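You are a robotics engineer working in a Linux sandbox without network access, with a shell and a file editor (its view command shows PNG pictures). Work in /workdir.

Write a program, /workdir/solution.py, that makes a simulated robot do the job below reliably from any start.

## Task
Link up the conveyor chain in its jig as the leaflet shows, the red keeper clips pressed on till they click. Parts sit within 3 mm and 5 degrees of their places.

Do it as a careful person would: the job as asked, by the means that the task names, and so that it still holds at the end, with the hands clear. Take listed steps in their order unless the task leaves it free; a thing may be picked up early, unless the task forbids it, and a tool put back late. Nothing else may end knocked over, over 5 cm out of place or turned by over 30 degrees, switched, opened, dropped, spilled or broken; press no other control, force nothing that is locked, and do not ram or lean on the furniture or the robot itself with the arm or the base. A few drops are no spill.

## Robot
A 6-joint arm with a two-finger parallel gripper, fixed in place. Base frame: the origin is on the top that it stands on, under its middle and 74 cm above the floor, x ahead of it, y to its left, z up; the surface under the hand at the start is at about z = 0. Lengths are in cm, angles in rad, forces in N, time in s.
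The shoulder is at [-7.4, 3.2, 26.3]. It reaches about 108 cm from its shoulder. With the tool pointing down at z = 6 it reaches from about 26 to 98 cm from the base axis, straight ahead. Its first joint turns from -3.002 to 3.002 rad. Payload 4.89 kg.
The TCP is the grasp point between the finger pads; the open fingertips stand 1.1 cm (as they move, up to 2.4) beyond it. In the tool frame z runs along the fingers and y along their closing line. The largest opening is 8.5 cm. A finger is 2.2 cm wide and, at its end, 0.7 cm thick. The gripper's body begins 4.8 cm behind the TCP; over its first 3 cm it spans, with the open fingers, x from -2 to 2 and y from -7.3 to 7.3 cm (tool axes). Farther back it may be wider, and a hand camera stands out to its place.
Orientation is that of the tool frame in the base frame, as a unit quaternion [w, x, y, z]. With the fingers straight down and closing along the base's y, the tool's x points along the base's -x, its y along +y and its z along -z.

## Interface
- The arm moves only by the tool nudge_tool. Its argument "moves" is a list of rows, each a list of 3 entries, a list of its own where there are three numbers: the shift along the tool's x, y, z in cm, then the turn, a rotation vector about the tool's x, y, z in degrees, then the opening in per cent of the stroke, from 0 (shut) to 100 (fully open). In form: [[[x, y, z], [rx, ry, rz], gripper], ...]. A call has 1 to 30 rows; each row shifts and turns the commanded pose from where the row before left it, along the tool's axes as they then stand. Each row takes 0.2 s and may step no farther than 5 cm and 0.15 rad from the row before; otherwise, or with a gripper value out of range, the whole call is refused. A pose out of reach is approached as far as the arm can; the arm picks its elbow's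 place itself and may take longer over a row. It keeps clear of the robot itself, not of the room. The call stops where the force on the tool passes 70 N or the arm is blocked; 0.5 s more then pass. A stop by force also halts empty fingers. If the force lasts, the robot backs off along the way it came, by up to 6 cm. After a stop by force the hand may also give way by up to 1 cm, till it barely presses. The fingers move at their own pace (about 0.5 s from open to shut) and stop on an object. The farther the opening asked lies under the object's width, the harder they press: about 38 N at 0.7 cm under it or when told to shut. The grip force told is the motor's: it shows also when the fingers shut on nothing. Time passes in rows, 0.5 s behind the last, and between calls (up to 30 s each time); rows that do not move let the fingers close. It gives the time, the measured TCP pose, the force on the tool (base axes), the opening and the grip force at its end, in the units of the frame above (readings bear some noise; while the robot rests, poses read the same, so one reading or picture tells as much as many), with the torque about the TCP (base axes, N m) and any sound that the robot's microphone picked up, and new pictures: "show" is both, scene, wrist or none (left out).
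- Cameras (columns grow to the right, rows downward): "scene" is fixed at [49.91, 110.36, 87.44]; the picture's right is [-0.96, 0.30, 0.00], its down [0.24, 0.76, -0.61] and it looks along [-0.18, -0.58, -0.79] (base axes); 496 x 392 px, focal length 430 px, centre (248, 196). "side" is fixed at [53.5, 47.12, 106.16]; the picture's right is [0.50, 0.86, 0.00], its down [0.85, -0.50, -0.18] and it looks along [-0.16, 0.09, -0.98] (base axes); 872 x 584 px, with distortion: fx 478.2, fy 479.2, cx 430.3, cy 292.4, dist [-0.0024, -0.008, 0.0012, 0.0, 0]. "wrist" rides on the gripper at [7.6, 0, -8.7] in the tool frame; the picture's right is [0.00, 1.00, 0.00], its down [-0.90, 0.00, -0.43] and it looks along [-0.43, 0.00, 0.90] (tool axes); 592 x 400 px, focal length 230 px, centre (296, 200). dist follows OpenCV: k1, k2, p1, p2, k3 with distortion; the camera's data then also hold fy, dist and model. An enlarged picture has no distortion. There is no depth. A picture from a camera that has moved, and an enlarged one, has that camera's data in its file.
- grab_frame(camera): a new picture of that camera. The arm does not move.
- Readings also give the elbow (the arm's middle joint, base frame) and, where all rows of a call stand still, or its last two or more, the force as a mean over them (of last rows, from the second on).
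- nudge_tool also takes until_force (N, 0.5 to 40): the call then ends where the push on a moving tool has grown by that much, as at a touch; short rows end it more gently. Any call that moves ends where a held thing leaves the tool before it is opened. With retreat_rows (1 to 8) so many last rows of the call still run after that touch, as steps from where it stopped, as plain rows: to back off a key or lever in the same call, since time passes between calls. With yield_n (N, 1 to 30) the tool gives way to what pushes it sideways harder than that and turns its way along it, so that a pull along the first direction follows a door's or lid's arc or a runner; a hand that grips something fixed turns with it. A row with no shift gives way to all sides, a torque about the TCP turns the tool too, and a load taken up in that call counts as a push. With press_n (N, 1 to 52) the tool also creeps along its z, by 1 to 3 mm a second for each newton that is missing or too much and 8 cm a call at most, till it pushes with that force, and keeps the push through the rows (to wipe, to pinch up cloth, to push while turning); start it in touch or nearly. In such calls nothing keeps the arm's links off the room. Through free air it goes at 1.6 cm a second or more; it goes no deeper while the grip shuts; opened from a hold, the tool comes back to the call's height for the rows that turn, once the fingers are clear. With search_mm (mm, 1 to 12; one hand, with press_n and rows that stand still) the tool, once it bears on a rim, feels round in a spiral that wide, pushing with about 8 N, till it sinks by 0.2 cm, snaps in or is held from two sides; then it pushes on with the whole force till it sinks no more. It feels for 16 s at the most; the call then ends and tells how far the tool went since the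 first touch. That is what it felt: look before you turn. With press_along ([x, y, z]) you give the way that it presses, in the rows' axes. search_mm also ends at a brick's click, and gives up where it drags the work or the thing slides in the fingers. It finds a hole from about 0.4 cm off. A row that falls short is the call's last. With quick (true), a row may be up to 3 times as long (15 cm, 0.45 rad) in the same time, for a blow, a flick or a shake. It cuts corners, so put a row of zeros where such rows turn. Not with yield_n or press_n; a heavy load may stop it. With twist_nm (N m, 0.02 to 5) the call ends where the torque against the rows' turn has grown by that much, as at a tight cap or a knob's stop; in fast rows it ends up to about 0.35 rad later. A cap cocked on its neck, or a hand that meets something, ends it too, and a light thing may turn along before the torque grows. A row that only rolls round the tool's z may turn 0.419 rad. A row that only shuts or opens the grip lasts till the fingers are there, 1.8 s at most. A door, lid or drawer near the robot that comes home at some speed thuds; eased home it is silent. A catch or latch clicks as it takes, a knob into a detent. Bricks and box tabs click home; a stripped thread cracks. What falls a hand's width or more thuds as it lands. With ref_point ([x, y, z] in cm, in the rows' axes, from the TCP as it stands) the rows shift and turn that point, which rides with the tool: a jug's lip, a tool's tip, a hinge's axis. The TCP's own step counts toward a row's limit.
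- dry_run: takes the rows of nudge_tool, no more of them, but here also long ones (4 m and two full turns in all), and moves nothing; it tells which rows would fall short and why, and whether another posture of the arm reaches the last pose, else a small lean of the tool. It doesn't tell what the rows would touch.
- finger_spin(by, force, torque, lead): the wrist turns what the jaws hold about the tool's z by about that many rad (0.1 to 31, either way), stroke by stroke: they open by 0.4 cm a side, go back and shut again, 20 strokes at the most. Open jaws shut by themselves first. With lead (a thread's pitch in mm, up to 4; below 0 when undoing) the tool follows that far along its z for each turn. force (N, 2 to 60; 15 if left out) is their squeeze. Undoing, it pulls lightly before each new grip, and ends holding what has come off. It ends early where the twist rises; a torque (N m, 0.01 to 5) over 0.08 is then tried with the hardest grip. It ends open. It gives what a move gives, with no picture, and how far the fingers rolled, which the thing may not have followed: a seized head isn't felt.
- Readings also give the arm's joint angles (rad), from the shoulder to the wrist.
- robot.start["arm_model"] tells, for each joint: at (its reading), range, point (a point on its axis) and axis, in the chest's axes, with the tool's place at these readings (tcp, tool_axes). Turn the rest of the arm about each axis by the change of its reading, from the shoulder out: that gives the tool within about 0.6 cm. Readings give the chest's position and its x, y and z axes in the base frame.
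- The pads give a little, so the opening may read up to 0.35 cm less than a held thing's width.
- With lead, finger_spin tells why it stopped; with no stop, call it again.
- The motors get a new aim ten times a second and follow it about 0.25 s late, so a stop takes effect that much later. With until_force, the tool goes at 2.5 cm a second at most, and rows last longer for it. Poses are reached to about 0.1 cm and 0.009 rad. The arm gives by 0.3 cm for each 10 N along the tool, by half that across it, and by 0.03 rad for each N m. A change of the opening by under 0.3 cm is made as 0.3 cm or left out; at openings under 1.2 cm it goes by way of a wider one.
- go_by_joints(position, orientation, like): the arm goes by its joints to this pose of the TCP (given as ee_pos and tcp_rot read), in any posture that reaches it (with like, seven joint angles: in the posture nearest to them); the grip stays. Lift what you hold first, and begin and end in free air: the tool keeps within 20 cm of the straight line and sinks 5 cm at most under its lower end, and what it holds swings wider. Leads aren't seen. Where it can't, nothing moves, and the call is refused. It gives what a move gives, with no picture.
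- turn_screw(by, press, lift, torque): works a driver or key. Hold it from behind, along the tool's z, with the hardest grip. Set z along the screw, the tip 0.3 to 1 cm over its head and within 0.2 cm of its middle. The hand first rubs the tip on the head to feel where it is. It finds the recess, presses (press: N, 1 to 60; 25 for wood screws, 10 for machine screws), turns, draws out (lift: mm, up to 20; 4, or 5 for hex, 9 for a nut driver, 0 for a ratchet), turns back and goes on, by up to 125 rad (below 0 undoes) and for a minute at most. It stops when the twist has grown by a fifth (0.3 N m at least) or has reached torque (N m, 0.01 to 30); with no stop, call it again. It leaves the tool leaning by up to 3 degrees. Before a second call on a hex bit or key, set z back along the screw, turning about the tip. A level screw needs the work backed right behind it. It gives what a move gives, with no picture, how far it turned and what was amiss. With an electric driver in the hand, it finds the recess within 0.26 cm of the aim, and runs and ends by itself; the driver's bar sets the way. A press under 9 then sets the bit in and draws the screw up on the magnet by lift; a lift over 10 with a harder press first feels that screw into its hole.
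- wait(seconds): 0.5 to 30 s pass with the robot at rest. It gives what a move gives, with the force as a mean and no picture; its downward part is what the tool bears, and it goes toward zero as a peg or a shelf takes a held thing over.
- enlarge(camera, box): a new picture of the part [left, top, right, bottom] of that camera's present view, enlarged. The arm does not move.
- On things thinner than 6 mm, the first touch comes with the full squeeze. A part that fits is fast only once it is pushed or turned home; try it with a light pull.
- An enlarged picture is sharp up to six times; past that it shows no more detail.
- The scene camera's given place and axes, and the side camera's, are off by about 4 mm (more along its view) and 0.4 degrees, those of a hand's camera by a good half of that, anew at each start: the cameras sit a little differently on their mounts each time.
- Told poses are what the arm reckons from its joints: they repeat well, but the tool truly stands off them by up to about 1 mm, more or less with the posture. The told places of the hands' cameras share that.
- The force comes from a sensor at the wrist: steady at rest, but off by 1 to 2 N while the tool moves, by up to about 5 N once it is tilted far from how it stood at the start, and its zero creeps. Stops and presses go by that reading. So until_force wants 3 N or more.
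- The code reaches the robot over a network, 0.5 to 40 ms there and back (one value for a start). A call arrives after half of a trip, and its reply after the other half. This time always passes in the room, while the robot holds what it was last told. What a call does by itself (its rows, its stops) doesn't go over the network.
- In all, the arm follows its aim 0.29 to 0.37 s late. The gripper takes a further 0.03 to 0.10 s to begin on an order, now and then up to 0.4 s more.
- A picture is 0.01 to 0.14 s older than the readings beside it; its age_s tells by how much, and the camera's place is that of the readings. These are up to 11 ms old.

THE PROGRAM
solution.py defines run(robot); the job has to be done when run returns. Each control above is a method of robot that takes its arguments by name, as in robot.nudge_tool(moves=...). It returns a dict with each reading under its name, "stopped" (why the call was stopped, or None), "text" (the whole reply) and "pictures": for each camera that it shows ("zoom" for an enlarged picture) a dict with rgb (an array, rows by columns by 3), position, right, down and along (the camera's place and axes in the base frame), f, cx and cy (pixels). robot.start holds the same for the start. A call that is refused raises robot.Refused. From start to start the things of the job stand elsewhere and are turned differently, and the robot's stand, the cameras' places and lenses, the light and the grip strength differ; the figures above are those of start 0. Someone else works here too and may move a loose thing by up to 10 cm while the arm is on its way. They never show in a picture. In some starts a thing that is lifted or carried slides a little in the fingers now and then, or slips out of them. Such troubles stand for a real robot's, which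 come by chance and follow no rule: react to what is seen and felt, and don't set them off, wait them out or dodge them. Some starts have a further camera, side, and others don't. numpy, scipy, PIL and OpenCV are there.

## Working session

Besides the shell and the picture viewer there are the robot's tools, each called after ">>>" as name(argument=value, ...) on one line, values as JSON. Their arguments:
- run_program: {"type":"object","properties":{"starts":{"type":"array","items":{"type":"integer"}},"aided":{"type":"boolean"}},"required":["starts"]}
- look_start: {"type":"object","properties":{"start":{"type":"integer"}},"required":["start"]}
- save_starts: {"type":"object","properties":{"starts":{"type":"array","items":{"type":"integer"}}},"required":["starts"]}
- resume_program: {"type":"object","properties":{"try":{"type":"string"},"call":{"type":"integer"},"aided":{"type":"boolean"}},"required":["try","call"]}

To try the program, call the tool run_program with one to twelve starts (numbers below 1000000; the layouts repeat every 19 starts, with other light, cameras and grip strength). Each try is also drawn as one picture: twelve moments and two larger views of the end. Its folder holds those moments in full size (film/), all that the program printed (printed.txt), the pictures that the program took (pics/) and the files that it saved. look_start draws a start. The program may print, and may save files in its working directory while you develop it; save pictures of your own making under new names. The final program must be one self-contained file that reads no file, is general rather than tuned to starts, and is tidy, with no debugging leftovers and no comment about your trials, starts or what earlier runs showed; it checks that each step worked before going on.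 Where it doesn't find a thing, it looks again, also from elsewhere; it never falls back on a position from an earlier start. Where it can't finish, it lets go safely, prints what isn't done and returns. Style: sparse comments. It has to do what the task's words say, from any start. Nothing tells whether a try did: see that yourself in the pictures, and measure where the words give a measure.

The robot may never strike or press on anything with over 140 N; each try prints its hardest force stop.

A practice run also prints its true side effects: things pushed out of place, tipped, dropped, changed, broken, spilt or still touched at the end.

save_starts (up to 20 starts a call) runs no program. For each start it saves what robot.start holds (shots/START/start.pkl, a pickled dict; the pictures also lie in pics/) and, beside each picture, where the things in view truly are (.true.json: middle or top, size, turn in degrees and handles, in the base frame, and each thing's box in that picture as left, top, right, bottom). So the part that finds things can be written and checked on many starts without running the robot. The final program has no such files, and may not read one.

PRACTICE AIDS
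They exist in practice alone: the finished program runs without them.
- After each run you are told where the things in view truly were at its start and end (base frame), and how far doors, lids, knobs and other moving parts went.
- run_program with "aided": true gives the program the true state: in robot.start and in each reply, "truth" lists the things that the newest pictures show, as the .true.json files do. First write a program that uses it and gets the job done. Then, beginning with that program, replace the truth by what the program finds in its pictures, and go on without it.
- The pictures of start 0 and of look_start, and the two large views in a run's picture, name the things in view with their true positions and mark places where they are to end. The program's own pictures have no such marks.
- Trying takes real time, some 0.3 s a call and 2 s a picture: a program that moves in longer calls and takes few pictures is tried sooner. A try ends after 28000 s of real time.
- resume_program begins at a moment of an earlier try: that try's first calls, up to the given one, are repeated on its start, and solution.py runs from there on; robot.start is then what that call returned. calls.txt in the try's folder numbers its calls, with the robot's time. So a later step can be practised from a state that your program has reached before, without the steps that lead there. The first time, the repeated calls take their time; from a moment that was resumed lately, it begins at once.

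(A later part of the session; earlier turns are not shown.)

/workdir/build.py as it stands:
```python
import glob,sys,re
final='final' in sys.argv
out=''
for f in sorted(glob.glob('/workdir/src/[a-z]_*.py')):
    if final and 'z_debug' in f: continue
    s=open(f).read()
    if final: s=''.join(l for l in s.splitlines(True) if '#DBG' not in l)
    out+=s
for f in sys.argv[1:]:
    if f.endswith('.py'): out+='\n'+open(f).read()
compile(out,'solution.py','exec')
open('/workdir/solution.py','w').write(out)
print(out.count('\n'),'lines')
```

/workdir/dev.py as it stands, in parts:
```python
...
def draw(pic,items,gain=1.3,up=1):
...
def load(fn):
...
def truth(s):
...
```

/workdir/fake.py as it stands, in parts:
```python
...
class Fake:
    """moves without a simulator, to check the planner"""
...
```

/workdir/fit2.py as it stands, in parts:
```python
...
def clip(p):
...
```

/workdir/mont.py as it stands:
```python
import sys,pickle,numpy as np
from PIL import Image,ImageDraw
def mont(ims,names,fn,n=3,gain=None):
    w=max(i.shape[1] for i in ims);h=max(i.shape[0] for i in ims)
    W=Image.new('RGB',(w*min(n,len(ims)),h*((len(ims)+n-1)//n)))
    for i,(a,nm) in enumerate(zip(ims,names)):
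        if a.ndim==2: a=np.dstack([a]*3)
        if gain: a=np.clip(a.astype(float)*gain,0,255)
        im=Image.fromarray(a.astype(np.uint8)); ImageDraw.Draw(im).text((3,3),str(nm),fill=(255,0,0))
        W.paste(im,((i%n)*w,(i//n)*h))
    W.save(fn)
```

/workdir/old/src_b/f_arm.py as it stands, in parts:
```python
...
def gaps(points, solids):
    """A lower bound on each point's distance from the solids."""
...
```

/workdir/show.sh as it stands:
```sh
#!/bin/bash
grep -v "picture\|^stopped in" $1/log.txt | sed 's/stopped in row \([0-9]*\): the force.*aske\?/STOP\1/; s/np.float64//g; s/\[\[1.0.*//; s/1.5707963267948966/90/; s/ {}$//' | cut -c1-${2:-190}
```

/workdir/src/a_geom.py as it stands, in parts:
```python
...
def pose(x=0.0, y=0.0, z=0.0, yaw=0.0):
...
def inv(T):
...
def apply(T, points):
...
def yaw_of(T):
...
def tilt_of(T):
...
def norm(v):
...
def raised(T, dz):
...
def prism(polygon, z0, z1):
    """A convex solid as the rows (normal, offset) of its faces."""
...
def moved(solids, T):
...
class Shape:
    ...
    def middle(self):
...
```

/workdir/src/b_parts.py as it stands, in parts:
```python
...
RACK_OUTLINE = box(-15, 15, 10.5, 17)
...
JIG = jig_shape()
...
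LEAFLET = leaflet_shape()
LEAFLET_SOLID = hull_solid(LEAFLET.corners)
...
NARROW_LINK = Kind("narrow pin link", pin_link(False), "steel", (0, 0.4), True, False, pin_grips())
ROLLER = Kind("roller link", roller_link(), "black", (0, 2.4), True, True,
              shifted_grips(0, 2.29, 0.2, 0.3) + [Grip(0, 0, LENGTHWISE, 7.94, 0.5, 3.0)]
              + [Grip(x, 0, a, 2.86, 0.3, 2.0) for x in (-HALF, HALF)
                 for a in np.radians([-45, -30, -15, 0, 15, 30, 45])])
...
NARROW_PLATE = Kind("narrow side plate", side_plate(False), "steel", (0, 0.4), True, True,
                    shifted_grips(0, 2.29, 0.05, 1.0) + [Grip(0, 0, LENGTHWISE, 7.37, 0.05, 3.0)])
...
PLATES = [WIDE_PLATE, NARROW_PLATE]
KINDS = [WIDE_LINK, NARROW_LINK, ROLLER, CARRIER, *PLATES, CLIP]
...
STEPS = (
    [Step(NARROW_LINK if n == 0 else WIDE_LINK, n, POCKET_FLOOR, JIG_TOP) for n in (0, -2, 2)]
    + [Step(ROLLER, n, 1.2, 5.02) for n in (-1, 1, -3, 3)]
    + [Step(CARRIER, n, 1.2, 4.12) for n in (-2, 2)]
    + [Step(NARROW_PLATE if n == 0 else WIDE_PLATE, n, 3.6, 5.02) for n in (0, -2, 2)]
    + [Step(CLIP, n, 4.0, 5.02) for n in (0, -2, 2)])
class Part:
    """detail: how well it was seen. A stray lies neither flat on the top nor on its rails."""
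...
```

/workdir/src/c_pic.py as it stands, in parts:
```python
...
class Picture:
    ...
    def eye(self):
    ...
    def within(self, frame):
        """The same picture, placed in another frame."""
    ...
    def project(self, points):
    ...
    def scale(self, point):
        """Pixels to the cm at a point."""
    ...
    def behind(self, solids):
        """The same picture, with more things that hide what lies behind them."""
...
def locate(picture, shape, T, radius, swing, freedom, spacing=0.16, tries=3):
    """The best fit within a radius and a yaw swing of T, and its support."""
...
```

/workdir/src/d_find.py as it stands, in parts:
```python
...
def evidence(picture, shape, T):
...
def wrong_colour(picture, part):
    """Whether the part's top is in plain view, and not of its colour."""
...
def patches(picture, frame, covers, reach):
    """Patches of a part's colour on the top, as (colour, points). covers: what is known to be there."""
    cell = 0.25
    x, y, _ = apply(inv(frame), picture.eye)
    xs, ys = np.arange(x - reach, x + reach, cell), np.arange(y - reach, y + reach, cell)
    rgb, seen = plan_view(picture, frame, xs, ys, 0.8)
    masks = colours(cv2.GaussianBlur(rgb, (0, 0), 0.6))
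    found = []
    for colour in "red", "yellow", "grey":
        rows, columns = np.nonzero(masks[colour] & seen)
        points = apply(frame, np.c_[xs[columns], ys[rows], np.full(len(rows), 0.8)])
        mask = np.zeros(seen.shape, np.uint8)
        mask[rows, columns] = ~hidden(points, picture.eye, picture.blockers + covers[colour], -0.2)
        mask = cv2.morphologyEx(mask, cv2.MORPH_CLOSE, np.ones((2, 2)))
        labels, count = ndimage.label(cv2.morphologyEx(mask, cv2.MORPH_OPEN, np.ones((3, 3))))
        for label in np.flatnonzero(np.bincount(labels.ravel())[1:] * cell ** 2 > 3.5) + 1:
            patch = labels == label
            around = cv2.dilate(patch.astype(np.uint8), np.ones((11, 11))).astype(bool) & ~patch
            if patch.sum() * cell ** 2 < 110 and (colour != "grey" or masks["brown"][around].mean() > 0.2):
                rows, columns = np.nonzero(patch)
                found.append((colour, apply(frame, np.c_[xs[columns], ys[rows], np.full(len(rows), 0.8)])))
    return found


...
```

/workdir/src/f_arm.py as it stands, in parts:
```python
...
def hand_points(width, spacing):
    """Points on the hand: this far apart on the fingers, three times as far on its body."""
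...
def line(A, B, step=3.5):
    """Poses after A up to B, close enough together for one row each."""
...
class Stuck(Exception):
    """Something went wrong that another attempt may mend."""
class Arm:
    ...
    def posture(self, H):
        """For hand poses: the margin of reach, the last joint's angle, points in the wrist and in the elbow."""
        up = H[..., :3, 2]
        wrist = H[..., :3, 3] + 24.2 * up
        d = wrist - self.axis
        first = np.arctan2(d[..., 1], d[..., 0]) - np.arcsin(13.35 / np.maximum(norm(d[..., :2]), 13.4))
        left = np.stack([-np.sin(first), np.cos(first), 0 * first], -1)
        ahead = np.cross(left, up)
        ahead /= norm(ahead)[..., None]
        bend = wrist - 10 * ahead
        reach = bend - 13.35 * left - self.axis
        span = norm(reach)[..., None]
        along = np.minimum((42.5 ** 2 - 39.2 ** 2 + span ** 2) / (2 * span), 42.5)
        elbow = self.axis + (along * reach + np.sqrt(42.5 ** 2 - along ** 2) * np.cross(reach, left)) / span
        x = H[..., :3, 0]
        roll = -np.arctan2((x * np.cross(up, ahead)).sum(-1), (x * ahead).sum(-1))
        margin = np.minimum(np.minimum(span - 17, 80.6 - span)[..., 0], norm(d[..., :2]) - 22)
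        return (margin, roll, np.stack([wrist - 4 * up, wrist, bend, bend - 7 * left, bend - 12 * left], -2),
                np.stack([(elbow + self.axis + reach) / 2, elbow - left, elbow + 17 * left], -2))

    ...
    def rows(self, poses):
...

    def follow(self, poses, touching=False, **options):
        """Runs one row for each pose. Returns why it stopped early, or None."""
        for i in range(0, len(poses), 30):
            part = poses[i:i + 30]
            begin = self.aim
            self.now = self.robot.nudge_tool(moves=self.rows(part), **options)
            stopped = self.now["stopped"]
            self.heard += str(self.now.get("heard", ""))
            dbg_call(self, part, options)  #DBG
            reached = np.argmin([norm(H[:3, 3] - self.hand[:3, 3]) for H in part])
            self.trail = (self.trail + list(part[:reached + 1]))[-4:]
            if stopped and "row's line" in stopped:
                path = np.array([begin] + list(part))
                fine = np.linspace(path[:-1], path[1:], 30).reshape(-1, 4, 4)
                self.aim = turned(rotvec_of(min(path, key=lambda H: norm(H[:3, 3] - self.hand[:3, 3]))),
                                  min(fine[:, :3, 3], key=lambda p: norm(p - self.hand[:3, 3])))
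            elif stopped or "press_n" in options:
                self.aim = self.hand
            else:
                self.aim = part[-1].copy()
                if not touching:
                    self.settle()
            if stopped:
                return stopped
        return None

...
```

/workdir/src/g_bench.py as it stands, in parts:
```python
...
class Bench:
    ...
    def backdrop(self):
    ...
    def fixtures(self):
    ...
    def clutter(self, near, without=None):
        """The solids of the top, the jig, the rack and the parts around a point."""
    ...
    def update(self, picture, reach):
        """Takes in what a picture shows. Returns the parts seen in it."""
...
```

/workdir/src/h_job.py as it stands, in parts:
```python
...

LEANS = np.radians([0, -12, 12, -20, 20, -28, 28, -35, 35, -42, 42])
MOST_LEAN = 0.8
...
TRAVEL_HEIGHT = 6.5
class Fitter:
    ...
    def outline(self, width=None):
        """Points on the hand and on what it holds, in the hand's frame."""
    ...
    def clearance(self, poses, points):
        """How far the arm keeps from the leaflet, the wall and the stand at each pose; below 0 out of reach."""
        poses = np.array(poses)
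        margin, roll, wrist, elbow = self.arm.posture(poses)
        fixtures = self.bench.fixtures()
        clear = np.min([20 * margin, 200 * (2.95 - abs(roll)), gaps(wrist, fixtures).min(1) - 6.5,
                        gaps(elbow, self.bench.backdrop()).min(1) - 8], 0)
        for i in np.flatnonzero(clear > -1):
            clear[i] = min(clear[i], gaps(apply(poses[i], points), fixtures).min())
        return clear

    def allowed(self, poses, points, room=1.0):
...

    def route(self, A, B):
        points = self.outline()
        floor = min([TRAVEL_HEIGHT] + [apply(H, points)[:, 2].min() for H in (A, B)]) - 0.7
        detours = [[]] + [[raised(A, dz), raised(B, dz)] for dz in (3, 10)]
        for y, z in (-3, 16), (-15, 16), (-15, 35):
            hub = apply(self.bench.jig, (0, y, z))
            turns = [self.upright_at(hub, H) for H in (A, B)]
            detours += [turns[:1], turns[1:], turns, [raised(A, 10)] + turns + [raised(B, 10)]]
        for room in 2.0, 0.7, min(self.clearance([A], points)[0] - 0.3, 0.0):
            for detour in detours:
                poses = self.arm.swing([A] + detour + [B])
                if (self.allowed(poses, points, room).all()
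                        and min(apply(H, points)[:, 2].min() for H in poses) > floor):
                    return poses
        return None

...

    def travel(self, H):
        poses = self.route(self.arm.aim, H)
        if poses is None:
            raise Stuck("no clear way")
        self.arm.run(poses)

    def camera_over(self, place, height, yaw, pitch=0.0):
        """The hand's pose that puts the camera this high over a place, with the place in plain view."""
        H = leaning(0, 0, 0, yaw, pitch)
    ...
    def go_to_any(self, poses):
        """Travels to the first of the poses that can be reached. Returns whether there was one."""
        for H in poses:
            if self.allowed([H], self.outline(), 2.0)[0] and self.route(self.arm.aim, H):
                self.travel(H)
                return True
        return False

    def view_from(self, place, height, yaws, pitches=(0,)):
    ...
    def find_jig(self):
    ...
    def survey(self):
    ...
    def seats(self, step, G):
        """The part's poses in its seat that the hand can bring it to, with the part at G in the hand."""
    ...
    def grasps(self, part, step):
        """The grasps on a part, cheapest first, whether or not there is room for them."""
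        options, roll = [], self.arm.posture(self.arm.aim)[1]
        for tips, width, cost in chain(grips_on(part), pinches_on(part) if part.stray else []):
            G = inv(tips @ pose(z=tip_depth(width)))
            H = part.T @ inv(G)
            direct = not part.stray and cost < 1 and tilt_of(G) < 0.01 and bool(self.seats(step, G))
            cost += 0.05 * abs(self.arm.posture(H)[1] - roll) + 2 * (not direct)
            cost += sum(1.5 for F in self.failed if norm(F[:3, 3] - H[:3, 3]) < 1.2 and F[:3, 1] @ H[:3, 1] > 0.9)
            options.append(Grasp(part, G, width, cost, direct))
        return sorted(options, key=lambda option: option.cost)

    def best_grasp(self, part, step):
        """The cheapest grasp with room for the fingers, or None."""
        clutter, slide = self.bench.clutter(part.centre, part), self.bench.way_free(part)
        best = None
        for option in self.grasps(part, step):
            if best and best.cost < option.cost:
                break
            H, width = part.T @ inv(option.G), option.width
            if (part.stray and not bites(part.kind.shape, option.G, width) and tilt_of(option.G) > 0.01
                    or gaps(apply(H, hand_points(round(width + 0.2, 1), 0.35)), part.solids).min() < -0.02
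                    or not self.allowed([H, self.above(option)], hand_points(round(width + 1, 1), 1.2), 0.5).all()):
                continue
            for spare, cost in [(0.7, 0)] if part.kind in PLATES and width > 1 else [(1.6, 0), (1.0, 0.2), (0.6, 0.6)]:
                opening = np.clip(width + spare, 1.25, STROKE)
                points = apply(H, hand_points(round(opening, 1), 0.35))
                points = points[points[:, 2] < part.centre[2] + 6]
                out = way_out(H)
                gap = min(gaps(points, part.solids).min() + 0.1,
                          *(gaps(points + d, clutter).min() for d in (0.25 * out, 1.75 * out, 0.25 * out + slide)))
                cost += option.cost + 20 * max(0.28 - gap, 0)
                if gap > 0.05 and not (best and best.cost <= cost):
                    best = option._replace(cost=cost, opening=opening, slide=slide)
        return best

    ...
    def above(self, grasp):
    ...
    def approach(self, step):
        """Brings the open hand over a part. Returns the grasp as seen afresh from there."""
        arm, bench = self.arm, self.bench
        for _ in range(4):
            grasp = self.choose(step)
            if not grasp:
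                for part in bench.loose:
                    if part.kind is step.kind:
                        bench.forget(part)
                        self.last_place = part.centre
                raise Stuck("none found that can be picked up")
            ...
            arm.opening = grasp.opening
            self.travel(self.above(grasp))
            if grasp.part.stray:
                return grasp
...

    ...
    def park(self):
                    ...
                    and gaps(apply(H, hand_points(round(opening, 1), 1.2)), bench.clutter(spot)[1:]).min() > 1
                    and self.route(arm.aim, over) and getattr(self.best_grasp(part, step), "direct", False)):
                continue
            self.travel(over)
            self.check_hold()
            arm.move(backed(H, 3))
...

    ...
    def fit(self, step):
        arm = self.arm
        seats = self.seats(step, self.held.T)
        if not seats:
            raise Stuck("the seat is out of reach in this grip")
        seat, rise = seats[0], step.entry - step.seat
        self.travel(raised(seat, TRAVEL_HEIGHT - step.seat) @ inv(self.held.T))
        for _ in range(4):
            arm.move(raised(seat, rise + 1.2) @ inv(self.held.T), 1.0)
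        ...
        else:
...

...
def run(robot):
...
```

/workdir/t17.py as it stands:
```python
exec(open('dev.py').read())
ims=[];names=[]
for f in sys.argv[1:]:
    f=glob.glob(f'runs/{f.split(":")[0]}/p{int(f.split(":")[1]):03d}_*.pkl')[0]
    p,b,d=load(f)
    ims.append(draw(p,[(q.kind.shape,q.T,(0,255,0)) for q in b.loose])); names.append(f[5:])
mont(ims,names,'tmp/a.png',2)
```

```bash
cd /workdir; cat > ed.py <<'E'
def sub(f,old,new,count=1):
    p='/workdir/src/'+f; s=open(p).read()
    assert s.count(old)>=1,('missing',f,old[:60])
    assert count!=1 or s.count(old)==1,('many',f,old[:60])
    open(p,'w').write(s.replace(old,new))
E
python - <<'E'
from ed import sub
sub('f_arm.py','''        margin = np.minimum(np.minimum(span - 17, 80.6 - span)[..., 0], norm(d[..., :2]) - 22)
''','''        # The forearm meets the stand's post where the first joint passes -1.87.
        margin = np.min([span[..., 0] - 16, 80.6 - span[..., 0], norm(d[..., :2]) - 22, 10 * (first + 1.87)], 0)
''')
sub('f_arm.py','''            stopped = self.now["stopped"]
''','''            stopped = self.now["stopped"] or ("out of reach" if "out of reach" in self.now["text"] else None)
''')
sub('f_arm.py','''    def follow(self, poses''','''    def reaches(self, poses):
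        some = np.unique(np.linspace(0, len(poses) - 1, 30).round().astype(int))
        return "fall short" not in self.robot.dry_run(moves=self.rows([poses[i] for i in some]))["text"]

    def follow(self, poses''')
sub('h_job.py','''gaps(wrist, fixtures).min(1) - 6.5,
                        gaps(elbow, self.bench.backdrop()).min(1) - 8], 0)''','''gaps(wrist, fixtures).min(1) - 6,
                        gaps(elbow, self.bench.backdrop()).min(1) - 7.5], 0)''')
sub('h_job.py','''    def route(self, A, B):
        points = self.outline()
''','''    def route(self, B):
        """Poses that lead to B clear of everything, or None."""
        A, points = self.arm.aim, self.outline()
''')
sub('h_job.py','''                        and min(apply(H, points)[:, 2].min() for H in poses) > floor):
                    return poses''','''                        and min(apply(H, points)[:, 2].min() for H in poses) > floor and self.arm.reaches(poses)):
                    return poses''')
sub('h_job.py','''    def travel(self, H):
        poses = self.route(self.arm.aim, H)
        if poses is None:
            raise Stuck("no clear way")
        self.arm.run(poses)

''','''    def travel(self, H):
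        """Returns whether there was a way to the pose."""
        poses = self.route(H)
        if poses:
            self.arm.run(poses)
        return bool(poses)

''')
sub('h_job.py','''        for H in poses:
            if self.allowed([H], self.outline(), 2.0)[0] and self.route(self.arm.aim, H):
                self.travel(H)
                return True
        return False
''','''        return any(self.allowed([H], self.outline(), 2.0)[0] and self.travel(H) for H in poses)
''')
sub('h_job.py','LEANS = np.radians([0, -12, 12, -20, 20, -28, 28, -35, 35, -42, 42])','LEANS = np.radians([0, -10, 10, -16, 16, -22, 22, -28, 28, -35, 35, -42, 42])')
sub('h_job.py','''            cost += sum(1.5 for F in self.failed if norm(F[:3, 3] - H[:3, 3]) < 1.2 and F[:3, 1] @ H[:3, 1] > 0.9)
''','''            cost += sum(1.5 for F in self.failed if norm(F[:3, 3] - H[:3, 3]) < 1.2 and np.trace(inv(F) @ H) > 3.96)
''')
sub('h_job.py','''                    or gaps(apply(H, hand_points(round(width + 0.2, 1), 0.35)), part.solids).min() < -0.02
                    or not self.allowed([H, self.above(option)], hand_points(round(width + 1, 1), 1.2), 0.5).all()):
                continue
''','''                    or gaps(apply(H, hand_points(round(width + 0.2, 1), 0.35)), part.solids).min() < -0.02
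                    or (room := self.clearance([H, self.above(option)], hand_points(round(width + 1, 1), 1.2)).min()) < 0.2):
                continue
''')
sub('h_job.py','''                cost += option.cost + 20 * max(0.28 - gap, 0)
''','''                cost += option.cost + 20 * max(0.28 - gap, 0) + 3 * max(1.2 - room, 0)
''')
sub('h_job.py','''            self.travel(self.above(grasp))
            if grasp.part.stray:''','''            if not self.travel(self.above(grasp)):
                self.failed.append(grasp.part.T @ inv(grasp.G))
                continue
            if grasp.part.stray:''')
sub('h_job.py','''                    and self.route(arm.aim, over) and getattr(self.best_grasp(part, step), "direct", False)):
                continue
            self.travel(over)
''','''                    and getattr(self.best_grasp(part, step), "direct", False) and self.travel(over)):
                continue
''')
sub('h_job.py','''        seats = self.seats(step, self.held.T)
        if not seats:
            raise Stuck("the seat is out of reach in this grip")
        seat, rise = seats[0], step.entry - step.seat
        self.travel(raised(seat, TRAVEL_HEIGHT - step.seat) @ inv(self.held.T))
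''','''        for seat in self.seats(step, self.held.T):
            if self.travel(raised(seat, TRAVEL_HEIGHT - step.seat) @ inv(self.held.T)):
                break
        else:
            raise Stuck("the seat is out of reach in this grip")
        rise = step.entry - step.seat
''')
E
cat >> fake.py <<'E'
Fake.dry_run=lambda s,moves:{'text':'every row is in reach'}
E
cat > t34.py <<'E'
import sys; a=sys.argv[1:]; sys.argv=sys.argv[:1]
exec(open('fake.py').read())
def dbg(*a): pass
dbg_picture=dbg_call=lambda *a,**k:None
import os
if not os.path.exists('tmp/benches.pkl'):
    out={}
    for s in range(19):
        j=Fitter(Fake(s)); j.find_jig(); out[s]=(j.bench.jig,j.bench.leaflet)
    pickle.dump(out,open('tmp/benches.pkl','wb'))
B=pickle.load(open('tmp/benches.pkl','rb'))
K={k.name:k for k in KINDS}
def parts(s):
    out=[]
    for n,c,y in truth(s):
        k=K[n]; z=1.2 if k in PLATES else 0
        out.append(Part(k,pose(c[0],c[1],z,y)@pose(*-k.shape.middle[:2])))
    return out
if __name__=='__main__':
  for s in range(19):
    j=Fitter(Fake(s)); j.bench=b=Bench(*B[s]); b.loose=parts(s); line_=[]
    for q in b.loose:
        step=next(x for x in STEPS if x.kind is q.kind)
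        g=j.best_grasp(q,step)
        if not g: line_.append(f'NONE {q.kind.name} {q.centre[:2].round(0)}')
        elif g.cost>2.9 or (not g.direct and q.kind in PLATES): line_.append(f'{q.kind.name[:8]} {q.centre[:2].round(0)} c{g.cost:.1f} w{g.width:.1f} l{np.degrees(tilt_of(g.G)):.0f}')
    print(s,len(b.loose),'jig',b.jig[:2,3].round(0),round(np.degrees(yaw_of(b.jig))),'|'.join(line_),flush=True)
E
python t34.py
```

```text
0 15 jig [22. 55.] 90 wide pin [ 6. 24.] c3.9 w5.9 l35
1 15 jig [ 58. -19.] -45 roller l [ 91. -45.] c5.9 w7.9 l16|keeper c [73. -7.] c4.0 w1.8 l0
2 15 jig [ 55. -13.] 0 narrow p [21. -4.] c3.9 w5.9 l35|keeper c [ 35. -18.] c3.9 w1.8 l16
3 15 jig [51. 27.] 45 
4 15 jig [ 58. -19.] -45 
5 15 jig [22. 55.] 90 
6 15 jig [ 55. -12.] 0 vee carr [32.  4.] c2.9 w4.8 l16
7 15 jig [23. 55.] 90 roller l [11. 93.] c4.8 w2.9 l16|vee carr [-5. 28.] c4.5 w4.8 l16
8 15 jig [ 58. -20.] -45 
9 15 jig [ 58. -20.] -45 
10 15 jig [20. 59.] 45 keeper c [ 6. 71.] c4.0 w1.8 l0
11 15 jig [ 55. -27.] -180 
12 15 jig [ 55. -12.] 0 
13 15 jig [ 54. -17.] 0 vee carr [23. -5.] c3.5 w4.8 l28
14 15 jig [ 59. -19.] -45 roller l [ 97. -36.] c3.2 w2.3 l22
15 15 jig [ 54. -17.] 0 wide pin [23. -7.] c3.2 w5.9 l22
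16 15 jig [ 55. -27.] 180 
17 15 jig [13. 55.] 90 
18 15 jig [ 27. -55.] -90 wide pin [  8. -29.] c4.6 w0.8 l10|roller l [ 35. -96.] c5.5 w2.9 l28
```

```bash
cd /workdir; cat > t35.py <<'E'
__name__='x'
exec(open('t34.py').read())
rng=np.random.default_rng(int(a[0]) if a else 0)
pool=[(q.kind,apply(inv(B[s][0]),q.centre),norm(q.centre[:2]),gaps(q.centre*[1,1,0]+[0,0,.3],moved([LEAFLET_SOLID],B[s][1])).item(),q.centre) for s in range(19) for q in parts(s) if q.kind not in PLATES]
print('r',min(p[2] for p in pool),max(p[2] for p in pool),'leaflet',sorted(round(p[3],1) for p in pool)[:8])
import PIL.Image as I, PIL.ImageDraw as D
im=I.new('RGB',(1300,650),'white'); dr=D.Draw(im)
col={'steel':'gray','black':'black','red':'red','yellow':'orange'}
for k,p,*_,c in pool:
    u,v=325+6*p[0],325-6*p[1]; dr.ellipse([u-3,v-3,u+3,v+3],fill=col[k.colour])
    u,v=750+3*c[0],325-3*c[1]; dr.ellipse([u-2,v-2,u+2,v+2],fill=col[k.colour])
for s in range(19):
    p=apply(inv(B[s][0]),(0,0,0)); dr.text((325+6*p[0],325-6*p[1]),str(s),fill='blue')
    c=apply(inv(B[s][0])@B[s][1],LEAFLET.corners[[0,4,9,5,0]]); dr.line([(325+6*x,325-6*y) for x,y,_ in c],fill='green')
dr.rectangle([325-123,325-41,325+123,325+19],outline='blue'); dr.text((750,325),'O',fill='blue')
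n=bad=0; t0=time.time()
while time.time()-t0<200:
    s=rng.integers(19); j=Fitter(Fake(s)); j.bench=b=Bench(*B[s])
    for _ in range(20):
        k=pool[rng.integers(len(pool))][0]
        p=pool[rng.integers(len(pool))][1]+np.r_[rng.normal(0,3,2),0]; c=apply(b.jig,p)*[1,1,0]
        q=Part(k,pose(*c,rng.uniform(0,6.28))@pose(*-k.shape.middle[:2]))
        if not 21<norm(c)<103 or gaps(c+[0,0,.3],b.fixtures())<6 or gaps(c+[0,0,.2],b.clutter(c)[1:])<6 or c[0]<-8: continue
        b.loose=[q]; n+=1
        if not j.best_grasp(q,next(x for x in STEPS if x.kind is k)):
            bad+=1; print(s,k.name,c[:2].round(0),'r',norm(c).round(0),'jig',p[:2].round(0),'yaw',round(np.degrees(yaw_of(q.T))),'leaf',gaps(c+[0,0,.3],b.backdrop()).round(1))
            u,v=750+3*c[0],325-3*c[1]; dr.ellipse([u-4,v-4,u+4,v+4],outline='magenta')
print(n,bad); im.save('tmp/a.png')
E
python t35.py | tail -40
```

```text
r 20.929644048573785 103.07948389471107 leaflet [3.7, 3.8, 3.9, 4.1, 4.4, 5.0, 5.4, 5.4]
15 keeper clip [28. 11.] r 31.0 jig [-26.  29.] yaw 48 leaf 8.5
2302 1
```

View /workdir/tmp/a.png

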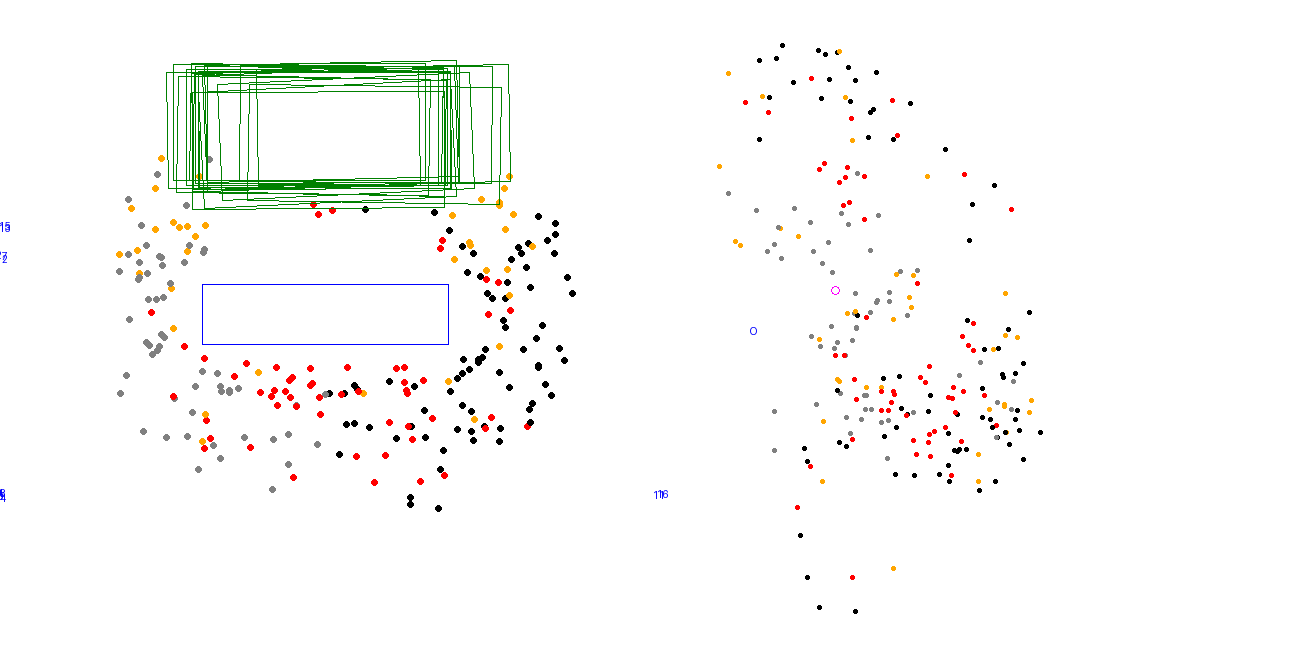

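```bash
cd /workdir; sed -i 's/b.fixtures())<6 or/b.fixtures())<3.7 or gaps(c+[0,0,.3],b.fixtures())>9 or/; s/<200:/<100:/' t35.py; python t35.py 1 | tail -30; python build.py; ./show.sh runs/019_start32 200 | grep -A14 TROUBLE | grep -v "call\|lined\|down\|jig error"| head -40;  ./show.sh runs/019_start41 200 | grep -A9 TROUBLE | grep -v "call\|lined\|down\|jig error"| head -50
```

```text
r 20.929644048573785 103.07948389471107 leaflet [3.7, 3.8, 3.9, 4.1, 4.4, 5.0, 5.4, 5.4]
15 vee carrier [31. 14.] r 34.0 jig [-23.  31.] yaw 165 leaf 5.7
15 roller link [32. 19.] r 37.0 jig [-23.  36.] yaw 149 leaf 5.0
11 keeper clip [ 14. -19.] r 23.0 jig [41. -8.] yaw -169 leaf 30.8
12 vee carrier [23. 16.] r 28.0 jig [-32.  28.] yaw -143 leaf 7.0
12 keeper clip [24. 10.] r 26.0 jig [-31.  22.] yaw 94 leaf 6.0
15 vee carrier [29. 14.] r 33.0 jig [-25.  32.] yaw -65 leaf 7.4
12 roller link [26.  9.] r 27.0 jig [-29.  21.] yaw 68 leaf 4.5
18 vee carrier [  2. -26.] r 27.0 jig [-29. -25.] yaw 87 leaf 49.5
16 keeper clip [ 12. -22.] r 25.0 jig [44. -5.] yaw -124 leaf 28.3
11 vee carrier [ 13. -17.] r 22.0 jig [ 41. -10.] yaw 73 leaf 32.5
680 10
1860 lines
[136| 297] TROUBLE vee carrier the grip missed hand [89.27 -3.97  2.63] jig [34.133 13.596  2.657]
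[137| 297] ===== vee carrier -2
[140| 315]   search [('vee carrier', (20.7))] [79.113 -4.634  1.176] jig [23.977 12.914  1.203] tilt 0.2
[141| 320] pick vee carrier  [79.224 -4.663  1.123] 86.723 w 4.8 cost 0.0 open 6.4 direct True lean 0.0 askew 0.0 slide [0. 0. 0.]
[145| 324]   gripped 4.8 31.5 off [ 0.015 -0.065 -0.019] [0.5, 0.4, -0.1]
[146| 325] TROUBLE vee carrier stopped in row 6: the held thing left the tool; the commanded pose is now the measured one hand [79.42 -4.72  9.13] jig [24.285 12.828  9.157]
[147| 325] ===== vee carrier -2
[150| 352]   search [('vee carrier', (23.9))] [78.8   -4.69   1.187] jig [23.664 12.857  1.214] tilt 0.239
[151| 359] pick vee carrier  [78.851 -4.684  1.123] 89.109 w 4.8 cost 0.0 open 6.4 direct True lean 0.0 askew 0.0 slide [0. 0. 0.]
[155| 363]   gripped 4.8 31.1 off [-0.005 -0.053  0.041] [0.1, 0.4, 0.6]
[158| 369]   in hand [-0.197  0.072  0.02 ] [-0.198  0.737 -0.013] share 0.679
[166| 381]   seated? vee carrier [ 0.04  -0.001  0.043] [ 0.984 -0.036  0.114] (0.717814212016685, 45.12)
[166| 381] ===== vee carrier 2
[167| 383] pick vee carrier  [23.272 -4.72   1.123] 101.8 w 4.8 cost 3.466 open 6.4 direct False lean 28.0 askew 28.0 slide [0. 0. 0.]
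[ 52| 153] TROUBLE wide pin link stopped in row 6: the held thing left the tool; the commanded pose is now the measured one hand [71.41 12.32  9.35] jig [  4.245 -24.188   9.354]
[ 53| 153] ===== wide pin link -2
[ 56| 188]   search [('wide pin link', (23.8))] [71.969 12.72   2.04 ] jig [  4.924 -24.3     2.044] tilt 0.092
[ 57| 206] pick wide pin link  [71.988 12.767  2.046] 138.113 w 5.87 cost 0.0 open 7.47 direct True lean 0.0 askew 0.0 slide [0. 0. 0.]
[ 61| 213]   gripped 5.83 31.4 off [ 0.025  0.004 -0.033] [0.3, 0.5, 0.4]
[ 64| 219]   in hand [0.094 0.014 0.109] [-0.219 -0.728 -0.163] share 0.648
--
[ 86| 252] TROUBLE wide pin link stopped in row 6: the held thing left the tool; the commanded pose is now the measured one hand [62.8  -0.34  9.3 ] jig [-10.795 -27.05    9.304]
[ 87| 253] ===== wide pin link 2
[ 90| 289]   search [('wide pin link', (25.1))] [62.268 -0.993  2.054] jig [-11.633 -27.136   2.058] tilt 0.093
[ 91| 307] pick wide pin link  [62.296 -0.981  2.046] 132.908 w 5.87 cost 0.0 open 7.47 direct True lean 0.0 askew 0.0 slide [0. 0. 0.]
[ 95| 313]   gripped 5.83 30.9 off [-0.057  0.076 -0.013] [0.2, -0.1, 0.6]
[ 98| 320]   in hand [ 0.162 -0.039  0.055] [-0.139  0.15   0.026] share 0.65
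--
[113| 342] TROUBLE roller link stopped in row 8: the held thing left the tool; the commanded pose is now the measured one hand [48.64 23.15  9.01] jig [-4.196 -0.428  9.014]
[114| 342] ===== roller link -1
[117| 369]   search [('roller link', (20.5))] [58.566 20.835  1.46 ] jig [ 1.185 -9.085  1.464] tilt 89.413
[118| 379] pick roller link STRAY [58.566 20.835  1.46 ] -44.546 w 7.92 cost 4.407 open 8.55 direct False lean 44.414 askew 45.0 slide [0. 0. 0.]
[122| 383]   gripped 7.92 33.6 off [ 0.031 -0.067 -0.004] [1.2, 1.7, 2.7]
[125| 388]   in hand [ 0.019 -0.079 -0.087] [-0.414  0.716 -0.15 ] share 0.668
--
[139| 429] TROUBLE roller link stopped in row 6: the held thing left the tool; the commanded pose is now the measured one hand [66.14 24.25  9.15] jig [  8.955 -12.026   9.154]
[140| 430] ===== roller link -1
[144| 451]   search [('roller link', (20.0))] [64.597 22.424  1.468] jig [  6.573 -12.226   1.472] tilt 89.566
[145| 458] pick roller link STRAY [64.597 22.424  1.468] -48.193 w 7.92 cost 4.233 open 8.55 direct False lean 45.434 askew 135.0 slide [0. 0. 0.]
[149| 463]   gripped 7.92 33.2 off [-0.016 -0.001 -0.048] [0.1, -0.4, 0.1]
[152| 467]   in hand [-0.012 -0.044  0.113] [-0.311 -0.918  0.644] share 0.723
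--
[250| 668] TROUBLE narrow side plate stopped in row 5: the held thing left the tool; the commanded pose is now the measured one hand [41.88 35.51  8.98] jig [-0.235 13.091  8.984]
[251| 669] ===== narrow side plate 0
[254| 685]   search [('narrow side plate', (18.3))] [41.806 35.709  1.455] jig [-0.147 13.284  1.459] tilt 0.842
[255| 692] pick narrow side plate  [41.855 35.766  1.396] 53.418 w 2.29 cost 0.0 open 2.99 direct True lean 0.0 askew 0.0 slide [0. 0. 0.]
[259| 696]   gripped 2.29 33.6 off [-0.098  0.02  -0.046] [0.3, 0.2, 1.7]
[262| 700]   in hand [ 0.06  -0.101  0.096] [ 0.178 -0.121 -0.289] share 0.598
```

>>> run_program(starts=[45,37])

```text
start 45: the program ran to its end; ended at 900 s after 485 calls; force stops 0; side effects: none; picture: runs/022_start45/film.png
truly, at the start (base frame, cm): wide pin link middle [42.7, 36.5, 2.1], turned 21.0 degrees; wide side plate middle [8.9, 44.6, 1.4], turned 85.0 degrees; narrow pin link middle [26.2, 27.4, 2.1], turned 102.0 degrees; narrow side plate middle [10.5, 54.7, 1.4], turned 90.0 degrees; wide pin link middle [9.4, 32.5, 2.1], turned 157.0 degrees; wide side plate middle [8.5, 65.5, 1.4], turned 81.0 degrees; black roller link middle [42.1, 84.2, 1.2], turned -96.0 degrees; black roller link middle [14.6, 81.0, 1.2], turned 42.0 degrees; black roller link middle [10.8, 93.2, 1.2], turned -8.0 degrees; black roller link middle [25.0, 90.3, 1.2], turned -65.0 degrees; yellow vee carrier middle [-5.0, 27.7, 1.2], turned -62.0 degrees; yellow vee carrier middle [34.1, 61.5, 1.2], turned -113.0 degrees; red keeper clip middle [31.3, 39.9, 0.5], turned 39.0 degrees; red keeper clip middle [31.9, 49.1, 0.5], turned 23.0 degrees; red keeper clip middle [49.0, 63.3, 0.5], turned -147.0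 degrees
truly, at the end (base frame, cm): wide pin link middle [21.3, 65.2, 2.9], turned 90.0 degrees; wide side plate middle [21.3, 44.8, 3.8], turned 90.0 degrees; narrow pin link middle [22.6, 55.0, 2.9], turned -90.0 degrees; narrow side plate middle [22.5, 55.0, 3.8], turned 90.0 degrees; wide pin link middle [21.3, 44.8, 2.9], turned 90.0 degrees; wide side plate middle [21.3, 65.2, 3.8], turned 90.0 degrees; black roller link middle [22.5, 60.1, 2.4], turned -90.0 degrees; black roller link middle [22.6, 49.9, 2.4], turned 90.0 degrees; black roller link middle [22.5, 70.3, 2.4], turned -90.0 degrees; black roller link middle [22.5, 39.7, 2.4], turned -90.0 degrees; yellow vee carrier middle [18.9, 65.2, 2.4], turned 90.0 degrees; yellow vee carrier middle [18.9, 44.8, 2.4], turned 90.0 degrees; red keeper clip middle [22.6, 44.8, 4.5], turned 90.0 degrees; red keeper clip middle [22.6, 55.0, 4.5], turned 90.0 degrees; red keeper clip middle [22.5, 65.2, 4.5], turned -90.0 degrees; leaflet middle [-9.9, 55.0, 13.3], turned 90.0 degrees
wide side plate: stopped in row 5: the held thing left the tool; the commanded p
wide side plate: stopped in row 5: the held thing left the tool; the commanded p
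keeper clip: the grip missed
The chain is linked up and its three clips are on.

start 37: the program crashed; ended at 94 s after 47 calls; force stops 0; side effects: none; picture: runs/022_start37/film.png
truly, at the start (base frame, cm): wide pin link middle [22.1, -26.4, 2.1], turned -9.0 degrees; wide side plate middle [41.6, -44.4, 1.4], turned -96.0 degrees; narrow pin link middle [8.3, -41.8, 2.1], turned -130.0 degrees; narrow side plate middle [41.4, -55.2, 1.4], turned -87.0 degrees; wide pin link middle [8.2, -28.7, 2.1], turned -84.0 degrees; wide side plate middle [40.8, -65.0, 1.4], turned -87.0 degrees; black roller link middle [19.2, -84.2, 1.2], turned -72.0 degrees; black roller link middle [23.1, -94.2, 1.2], turned -79.0 degrees; black roller link middle [16.7, -70.1, 1.2], turned -50.0 degrees; black roller link middle [35.0, -95.5, 1.2], turned 53.0 degrees; yellow vee carrier middle [38.7, -20.9, 1.2], turned -81.0 degrees; yellow vee carrier middle [47.9, -81.2, 1.2], turned -171.0 degrees; red keeper clip middle [15.9, -60.7, 0.5], turned -126.0 degrees; red keeper clip middle [19.9, -47.1, 0.5], turned -81.0 degrees; red keeper clip middle [34.1, -84.2, 0.5], turned -38.0 degrees
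truly, at the end (base frame, cm): wide pin link middle [22.1, -26.4, 2.1], turned -9.0 degrees; wide side plate middle [41.6, -44.4, 1.4], turned -96.0 degrees; narrow pin link middle [8.3, -41.8, 2.1], turned -130.0 degrees; narrow side plate middle [41.4, -55.2, 1.4], turned -87.0 degrees; wide pin link middle [8.2, -28.7, 2.1], turned -84.0 degrees; wide side plate middle [40.8, -65.0, 1.4], turned -87.0 degrees; black roller link middle [19.2, -84.2, 1.2], turned -72.0 degrees; black roller link middle [23.1, -94.2, 1.2], turned -79.0 degrees; black roller link middle [16.7, -70.1, 1.2], turned -50.0 degrees; black roller link middle [35.0, -95.5, 1.2], turned 53.0 degrees; yellow vee carrier middle [38.7, -20.9, 1.2], turned -81.0 degrees; yellow vee carrier middle [47.9, -81.2, 1.2], turned -171.0 degrees; red keeper clip middle [15.9, -60.7, 0.5], turned -126.0 degrees; red keeper clip middle [19.9, -47.1, 0.5], turned -81.0 degrees; red keeper clip middle [34.1, -84.2, 0.5], turned -38.0 degrees
Traceback (most recent call last):
  File "solution.py", line 1823, in run
    stage()
    ~~~~~^^
  File "solution.py", line 1788, in work
    self.survey()
    ~~~~~~~~~~~^^
  File "solution.py", line 1437, in survey
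    for _ in islice(self.explore(apply(self.bench.jig, (3, -4, 0)), 30, 38), 10):
             ~~~~~~^^^^^^^^^^^^^^^^^^^^^^^^^^^^^^^^^^^^^^^^^^^^^^^^^^^^^^^^^^^^^
  File "solution.py", line 1432, in explore
    bench.update(picture, 1.1 * height)
    ~~~~~~~~~~~~^^^^^^^^^^^^^^^^^^^^^^^
  File "solution.py", line 1152, in update
    found = [part for part in self.parts_in(picture, reach) if gaps(part.centre, self.fixtures()) > 0.3]
                              ~~~~~~~~~~~~~^^^^^^^^^^^^^^^^
  File "solution.py", line 1118, in parts_in
    part, _ = identify(picture, kinds, pose(*place), radius)
              ~~~~~~~~^^^^^^^^^^^^^^^^^^^^^^^^^^^^^^^^^^^^^^
  File "solution.py", line 709, in identify
    T, share = locate(on_plane, kind.shape, pose(*-kind.shape.middle[:2]), radius,
               ~~~~~~^^^^^^^^^^^^^^^^^^^^^^^^^^^^^^^^^^^^^^^^^^^^^^^^^^^^^^^^^^^^^
  File "solution.py", line 580, in locate
    scores = scan(picture, shape, poses, shifts, spacing)
  File "solution.py", line 563, in scan
    got = sample(field, picture.pixels(local + local_shifts[:, None]))
  File "solution.py", line 462, in sample
    out = cv2.remap(image, flat.reshape(-1, 512, 2), None, cv2.INTER_LINEAR,
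cv2.error: OpenCV(4.12.0) /io/opencv/modules/imgproc/src/imgwarp.cpp:1713: error: (-215:Assertion failed) dst.cols < SHRT_MAX && dst.rows < SHRT_MAX && src.cols < SHRT_MAX && src.rows < SHRT_MAX in function 'remap'
```

```bash
cd /workdir; cat > t36.py <<'E'
exec(open('dev.py').read())
f=sorted(glob.glob('runs/022_start37/p*survey.pkl'))[-1]; print(f)
p,b,d=load(f); p=p.behind(b.fixtures())
covers = {"red": [], "yellow": [], "grey": moved(JIG.solids + [prism(RACK_OUTLINE, 0, 1.2)], b.jig)+ [faces - (0, 0, 0, 1.0) for faces in b.fixtures()]}
im=draw(p,[(q.kind.shape,q.T,(0,255,0)) for q in b.loose])
for c,pts in patches(p,b.jig,covers,41.8):
    print(c,len(pts),pts.mean(0),norm(pts-pts.mean(0)).max())
    for u,v in p.project(pts).round().astype(int): im[v,u]=(255,0,255)
mont([im],['a'],'tmp/a.png',1)
E
python t36.py
```

```text
runs/022_start37/p015_survey.pkl
red 236 [ 15.963 -61.004   0.745] 3.4188897788748256
red 198 [ 19.864 -46.959   0.745] 2.786513467646803
red 231 [ 33.965 -84.374   0.745] 3.7625949605712012
yellow 118 [ 37.021 -20.045   0.745] 2.6700581185097003
grey 1061 [-11.036 -56.264   0.745] 36.999401306776996
grey 278 [  8.439 -42.229   0.745] 4.286600635471235
grey 482 [  8.119 -29.43    0.745] 3.9344081635497745
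grey 326 [ 17.295 -70.941   0.745] 3.9988349683274143
grey 341 [ 19.861 -85.431   0.745] 4.3310916982675405
grey 481 [ 21.956 -27.335   0.745] 3.898654503719434
grey 73 [ 23.269 -92.727   0.745] 1.6693545755224815
```

View /workdir/tmp/a.png

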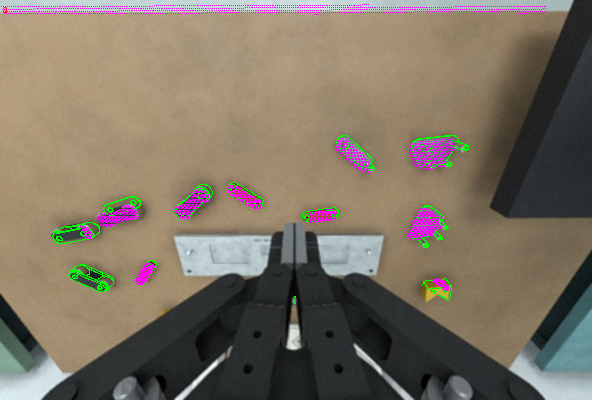

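```bash
cd /workdir; python - <<'E'
from ed import sub
sub('d_find.py','''            if patch.sum() * cell ** 2 < 110 and (colour != "grey" or masks["brown"][around].mean() > 0.2):
                rows, columns = np.nonzero(patch)
''','''            rows, columns = np.nonzero(patch)
            if (len(rows) * cell ** 2 < 110 and np.hypot(np.ptp(rows), np.ptp(columns)) * cell < 26
                    and (colour != "grey" or masks["brown"][around].mean() > 0.2)):
''')
E
cat > t37.py <<'E'
exec(open('dev.py').read())
run_=sys.argv[1]; s=int(run_.split('start')[1]); tr=truth(s)
for f in sorted(glob.glob(f'runs/{run_}/p*survey.pkl')):
    p,b,d=load(f); b.loose=[]
    found=b.update(p,41.8)
    out=[]
    for q in found:
        n,c,y=min(tr,key=lambda t:norm(t[1][:2]-q.centre[:2]))
        e=norm(c[:2]-q.centre[:2])
        if n!=q.kind.name or e>.6: out.append(f'{q.kind.name} for {n} {c[:2]} e{e:.1f} d{q.detail:.1f}')
    print(f[-15:],p.eye.round(0),len(found),out)
E
python t37.py 022_start37; python t17.py 022_start37:8 022_start37:9 022_start37:10 022_start37:12
```

```text
p007_survey.pkl [ 20. -55.  39.] 10 []
p008_survey.pkl [ -7. -70.  39.] 5 ['wide pin link for wide pin link [ 22.1 -26.4] e0.7 d4.9']
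p009_survey.pkl [ 50. -43.  38.] 7 []
p010_survey.pkl [ 19. -32.  39.] 4 []
p011_survey.pkl [ 46. -83.  39.] 8 ['narrow side plate for roller link [ 16.7 -70.1] e1.3 d5.0', 'narrow side plate for roller link [ 19.2 -84.2] e1.3 d5.7']
p012_survey.pkl [ 38. -67.  39.] 6 []
p013_survey.pkl [ 32. -35.  39.] 4 []
p014_survey.pkl [ 33. -21.  39.] 7 []
p015_survey.pkl [ -1. -52.  39.] 6 []
```

View /workdir/tmp/a.png

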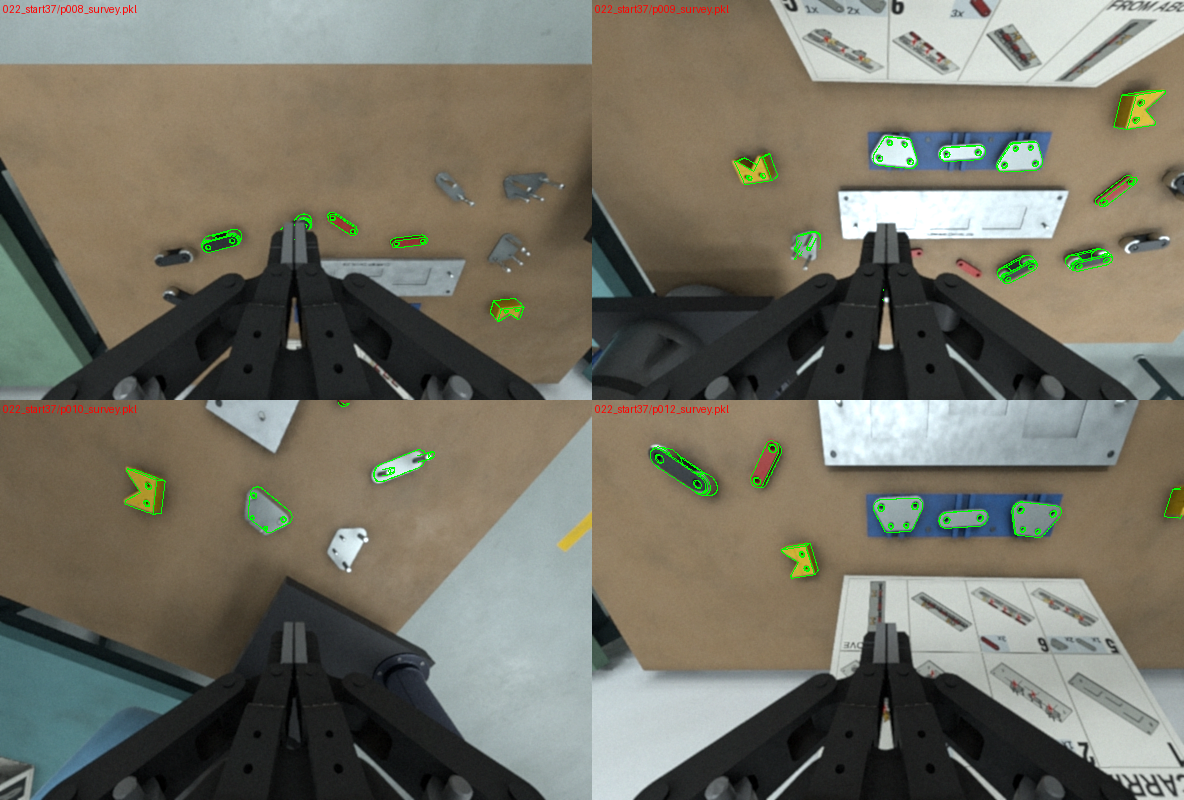

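```bash
cd /workdir; cat > t38.py <<'E'
exec(open('dev.py').read())
p,b,d=load('runs/022_start37/p011_survey.pkl'); p=p.behind(b.fixtures())
for c in (16.7,-70.1),(19.2,-84.2),(23.1,-94.2):
    plane=pose(*c,b.jig[2,3]); on=p.within(plane); scale=p.scale(plane[:3,3])
    for kind in ROLLER,NARROW_PLATE,NARROW_LINK:
        T,share=locate(on,kind.shape,pose(*-kind.shape.middle[:2]),2,np.pi/2,[1,1,0,0,0,.3],np.clip(1.5/scale,.2,.35),tries=2)
        q=Part(kind,plane@T); uv=p.project(apply(q.T,(0,*kind.face))).round().astype(int)
        print(c,kind.name,round(share,2),round(evidence(on,kind.shape,T),1),wrong_colour(p,q),p.rgb[uv[1],uv[0]])
im=np.clip(p.rgb,0,255).astype(np.uint8)
mont([im],['a'],'tmp/a.png',1)
E
python t38.py
```

```text
(16.7, -70.1) roller link 0.36 3.9 False [75. 82. 85.]
(16.7, -70.1) narrow side plate 0.47 6.5 False [74. 80. 84.]
(16.7, -70.1) narrow pin link 0.24 -2.8 False [141. 149. 152.]
(19.2, -84.2) roller link 0.4 7.3 False [83. 90. 95.]
(19.2, -84.2) narrow side plate 0.51 7.8 False [83. 90. 95.]
(19.2, -84.2) narrow pin link 0.37 3.4 True [12. 11.  8.]
(23.1, -94.2) roller link 0.43 9.6 False [61. 65. 70.]
(23.1, -94.2) narrow side plate 0.56 9.7 True [61. 65. 70.]
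(23.1, -94.2) narrow pin link 0.29 -0.6 True [8. 7. 4.]
```

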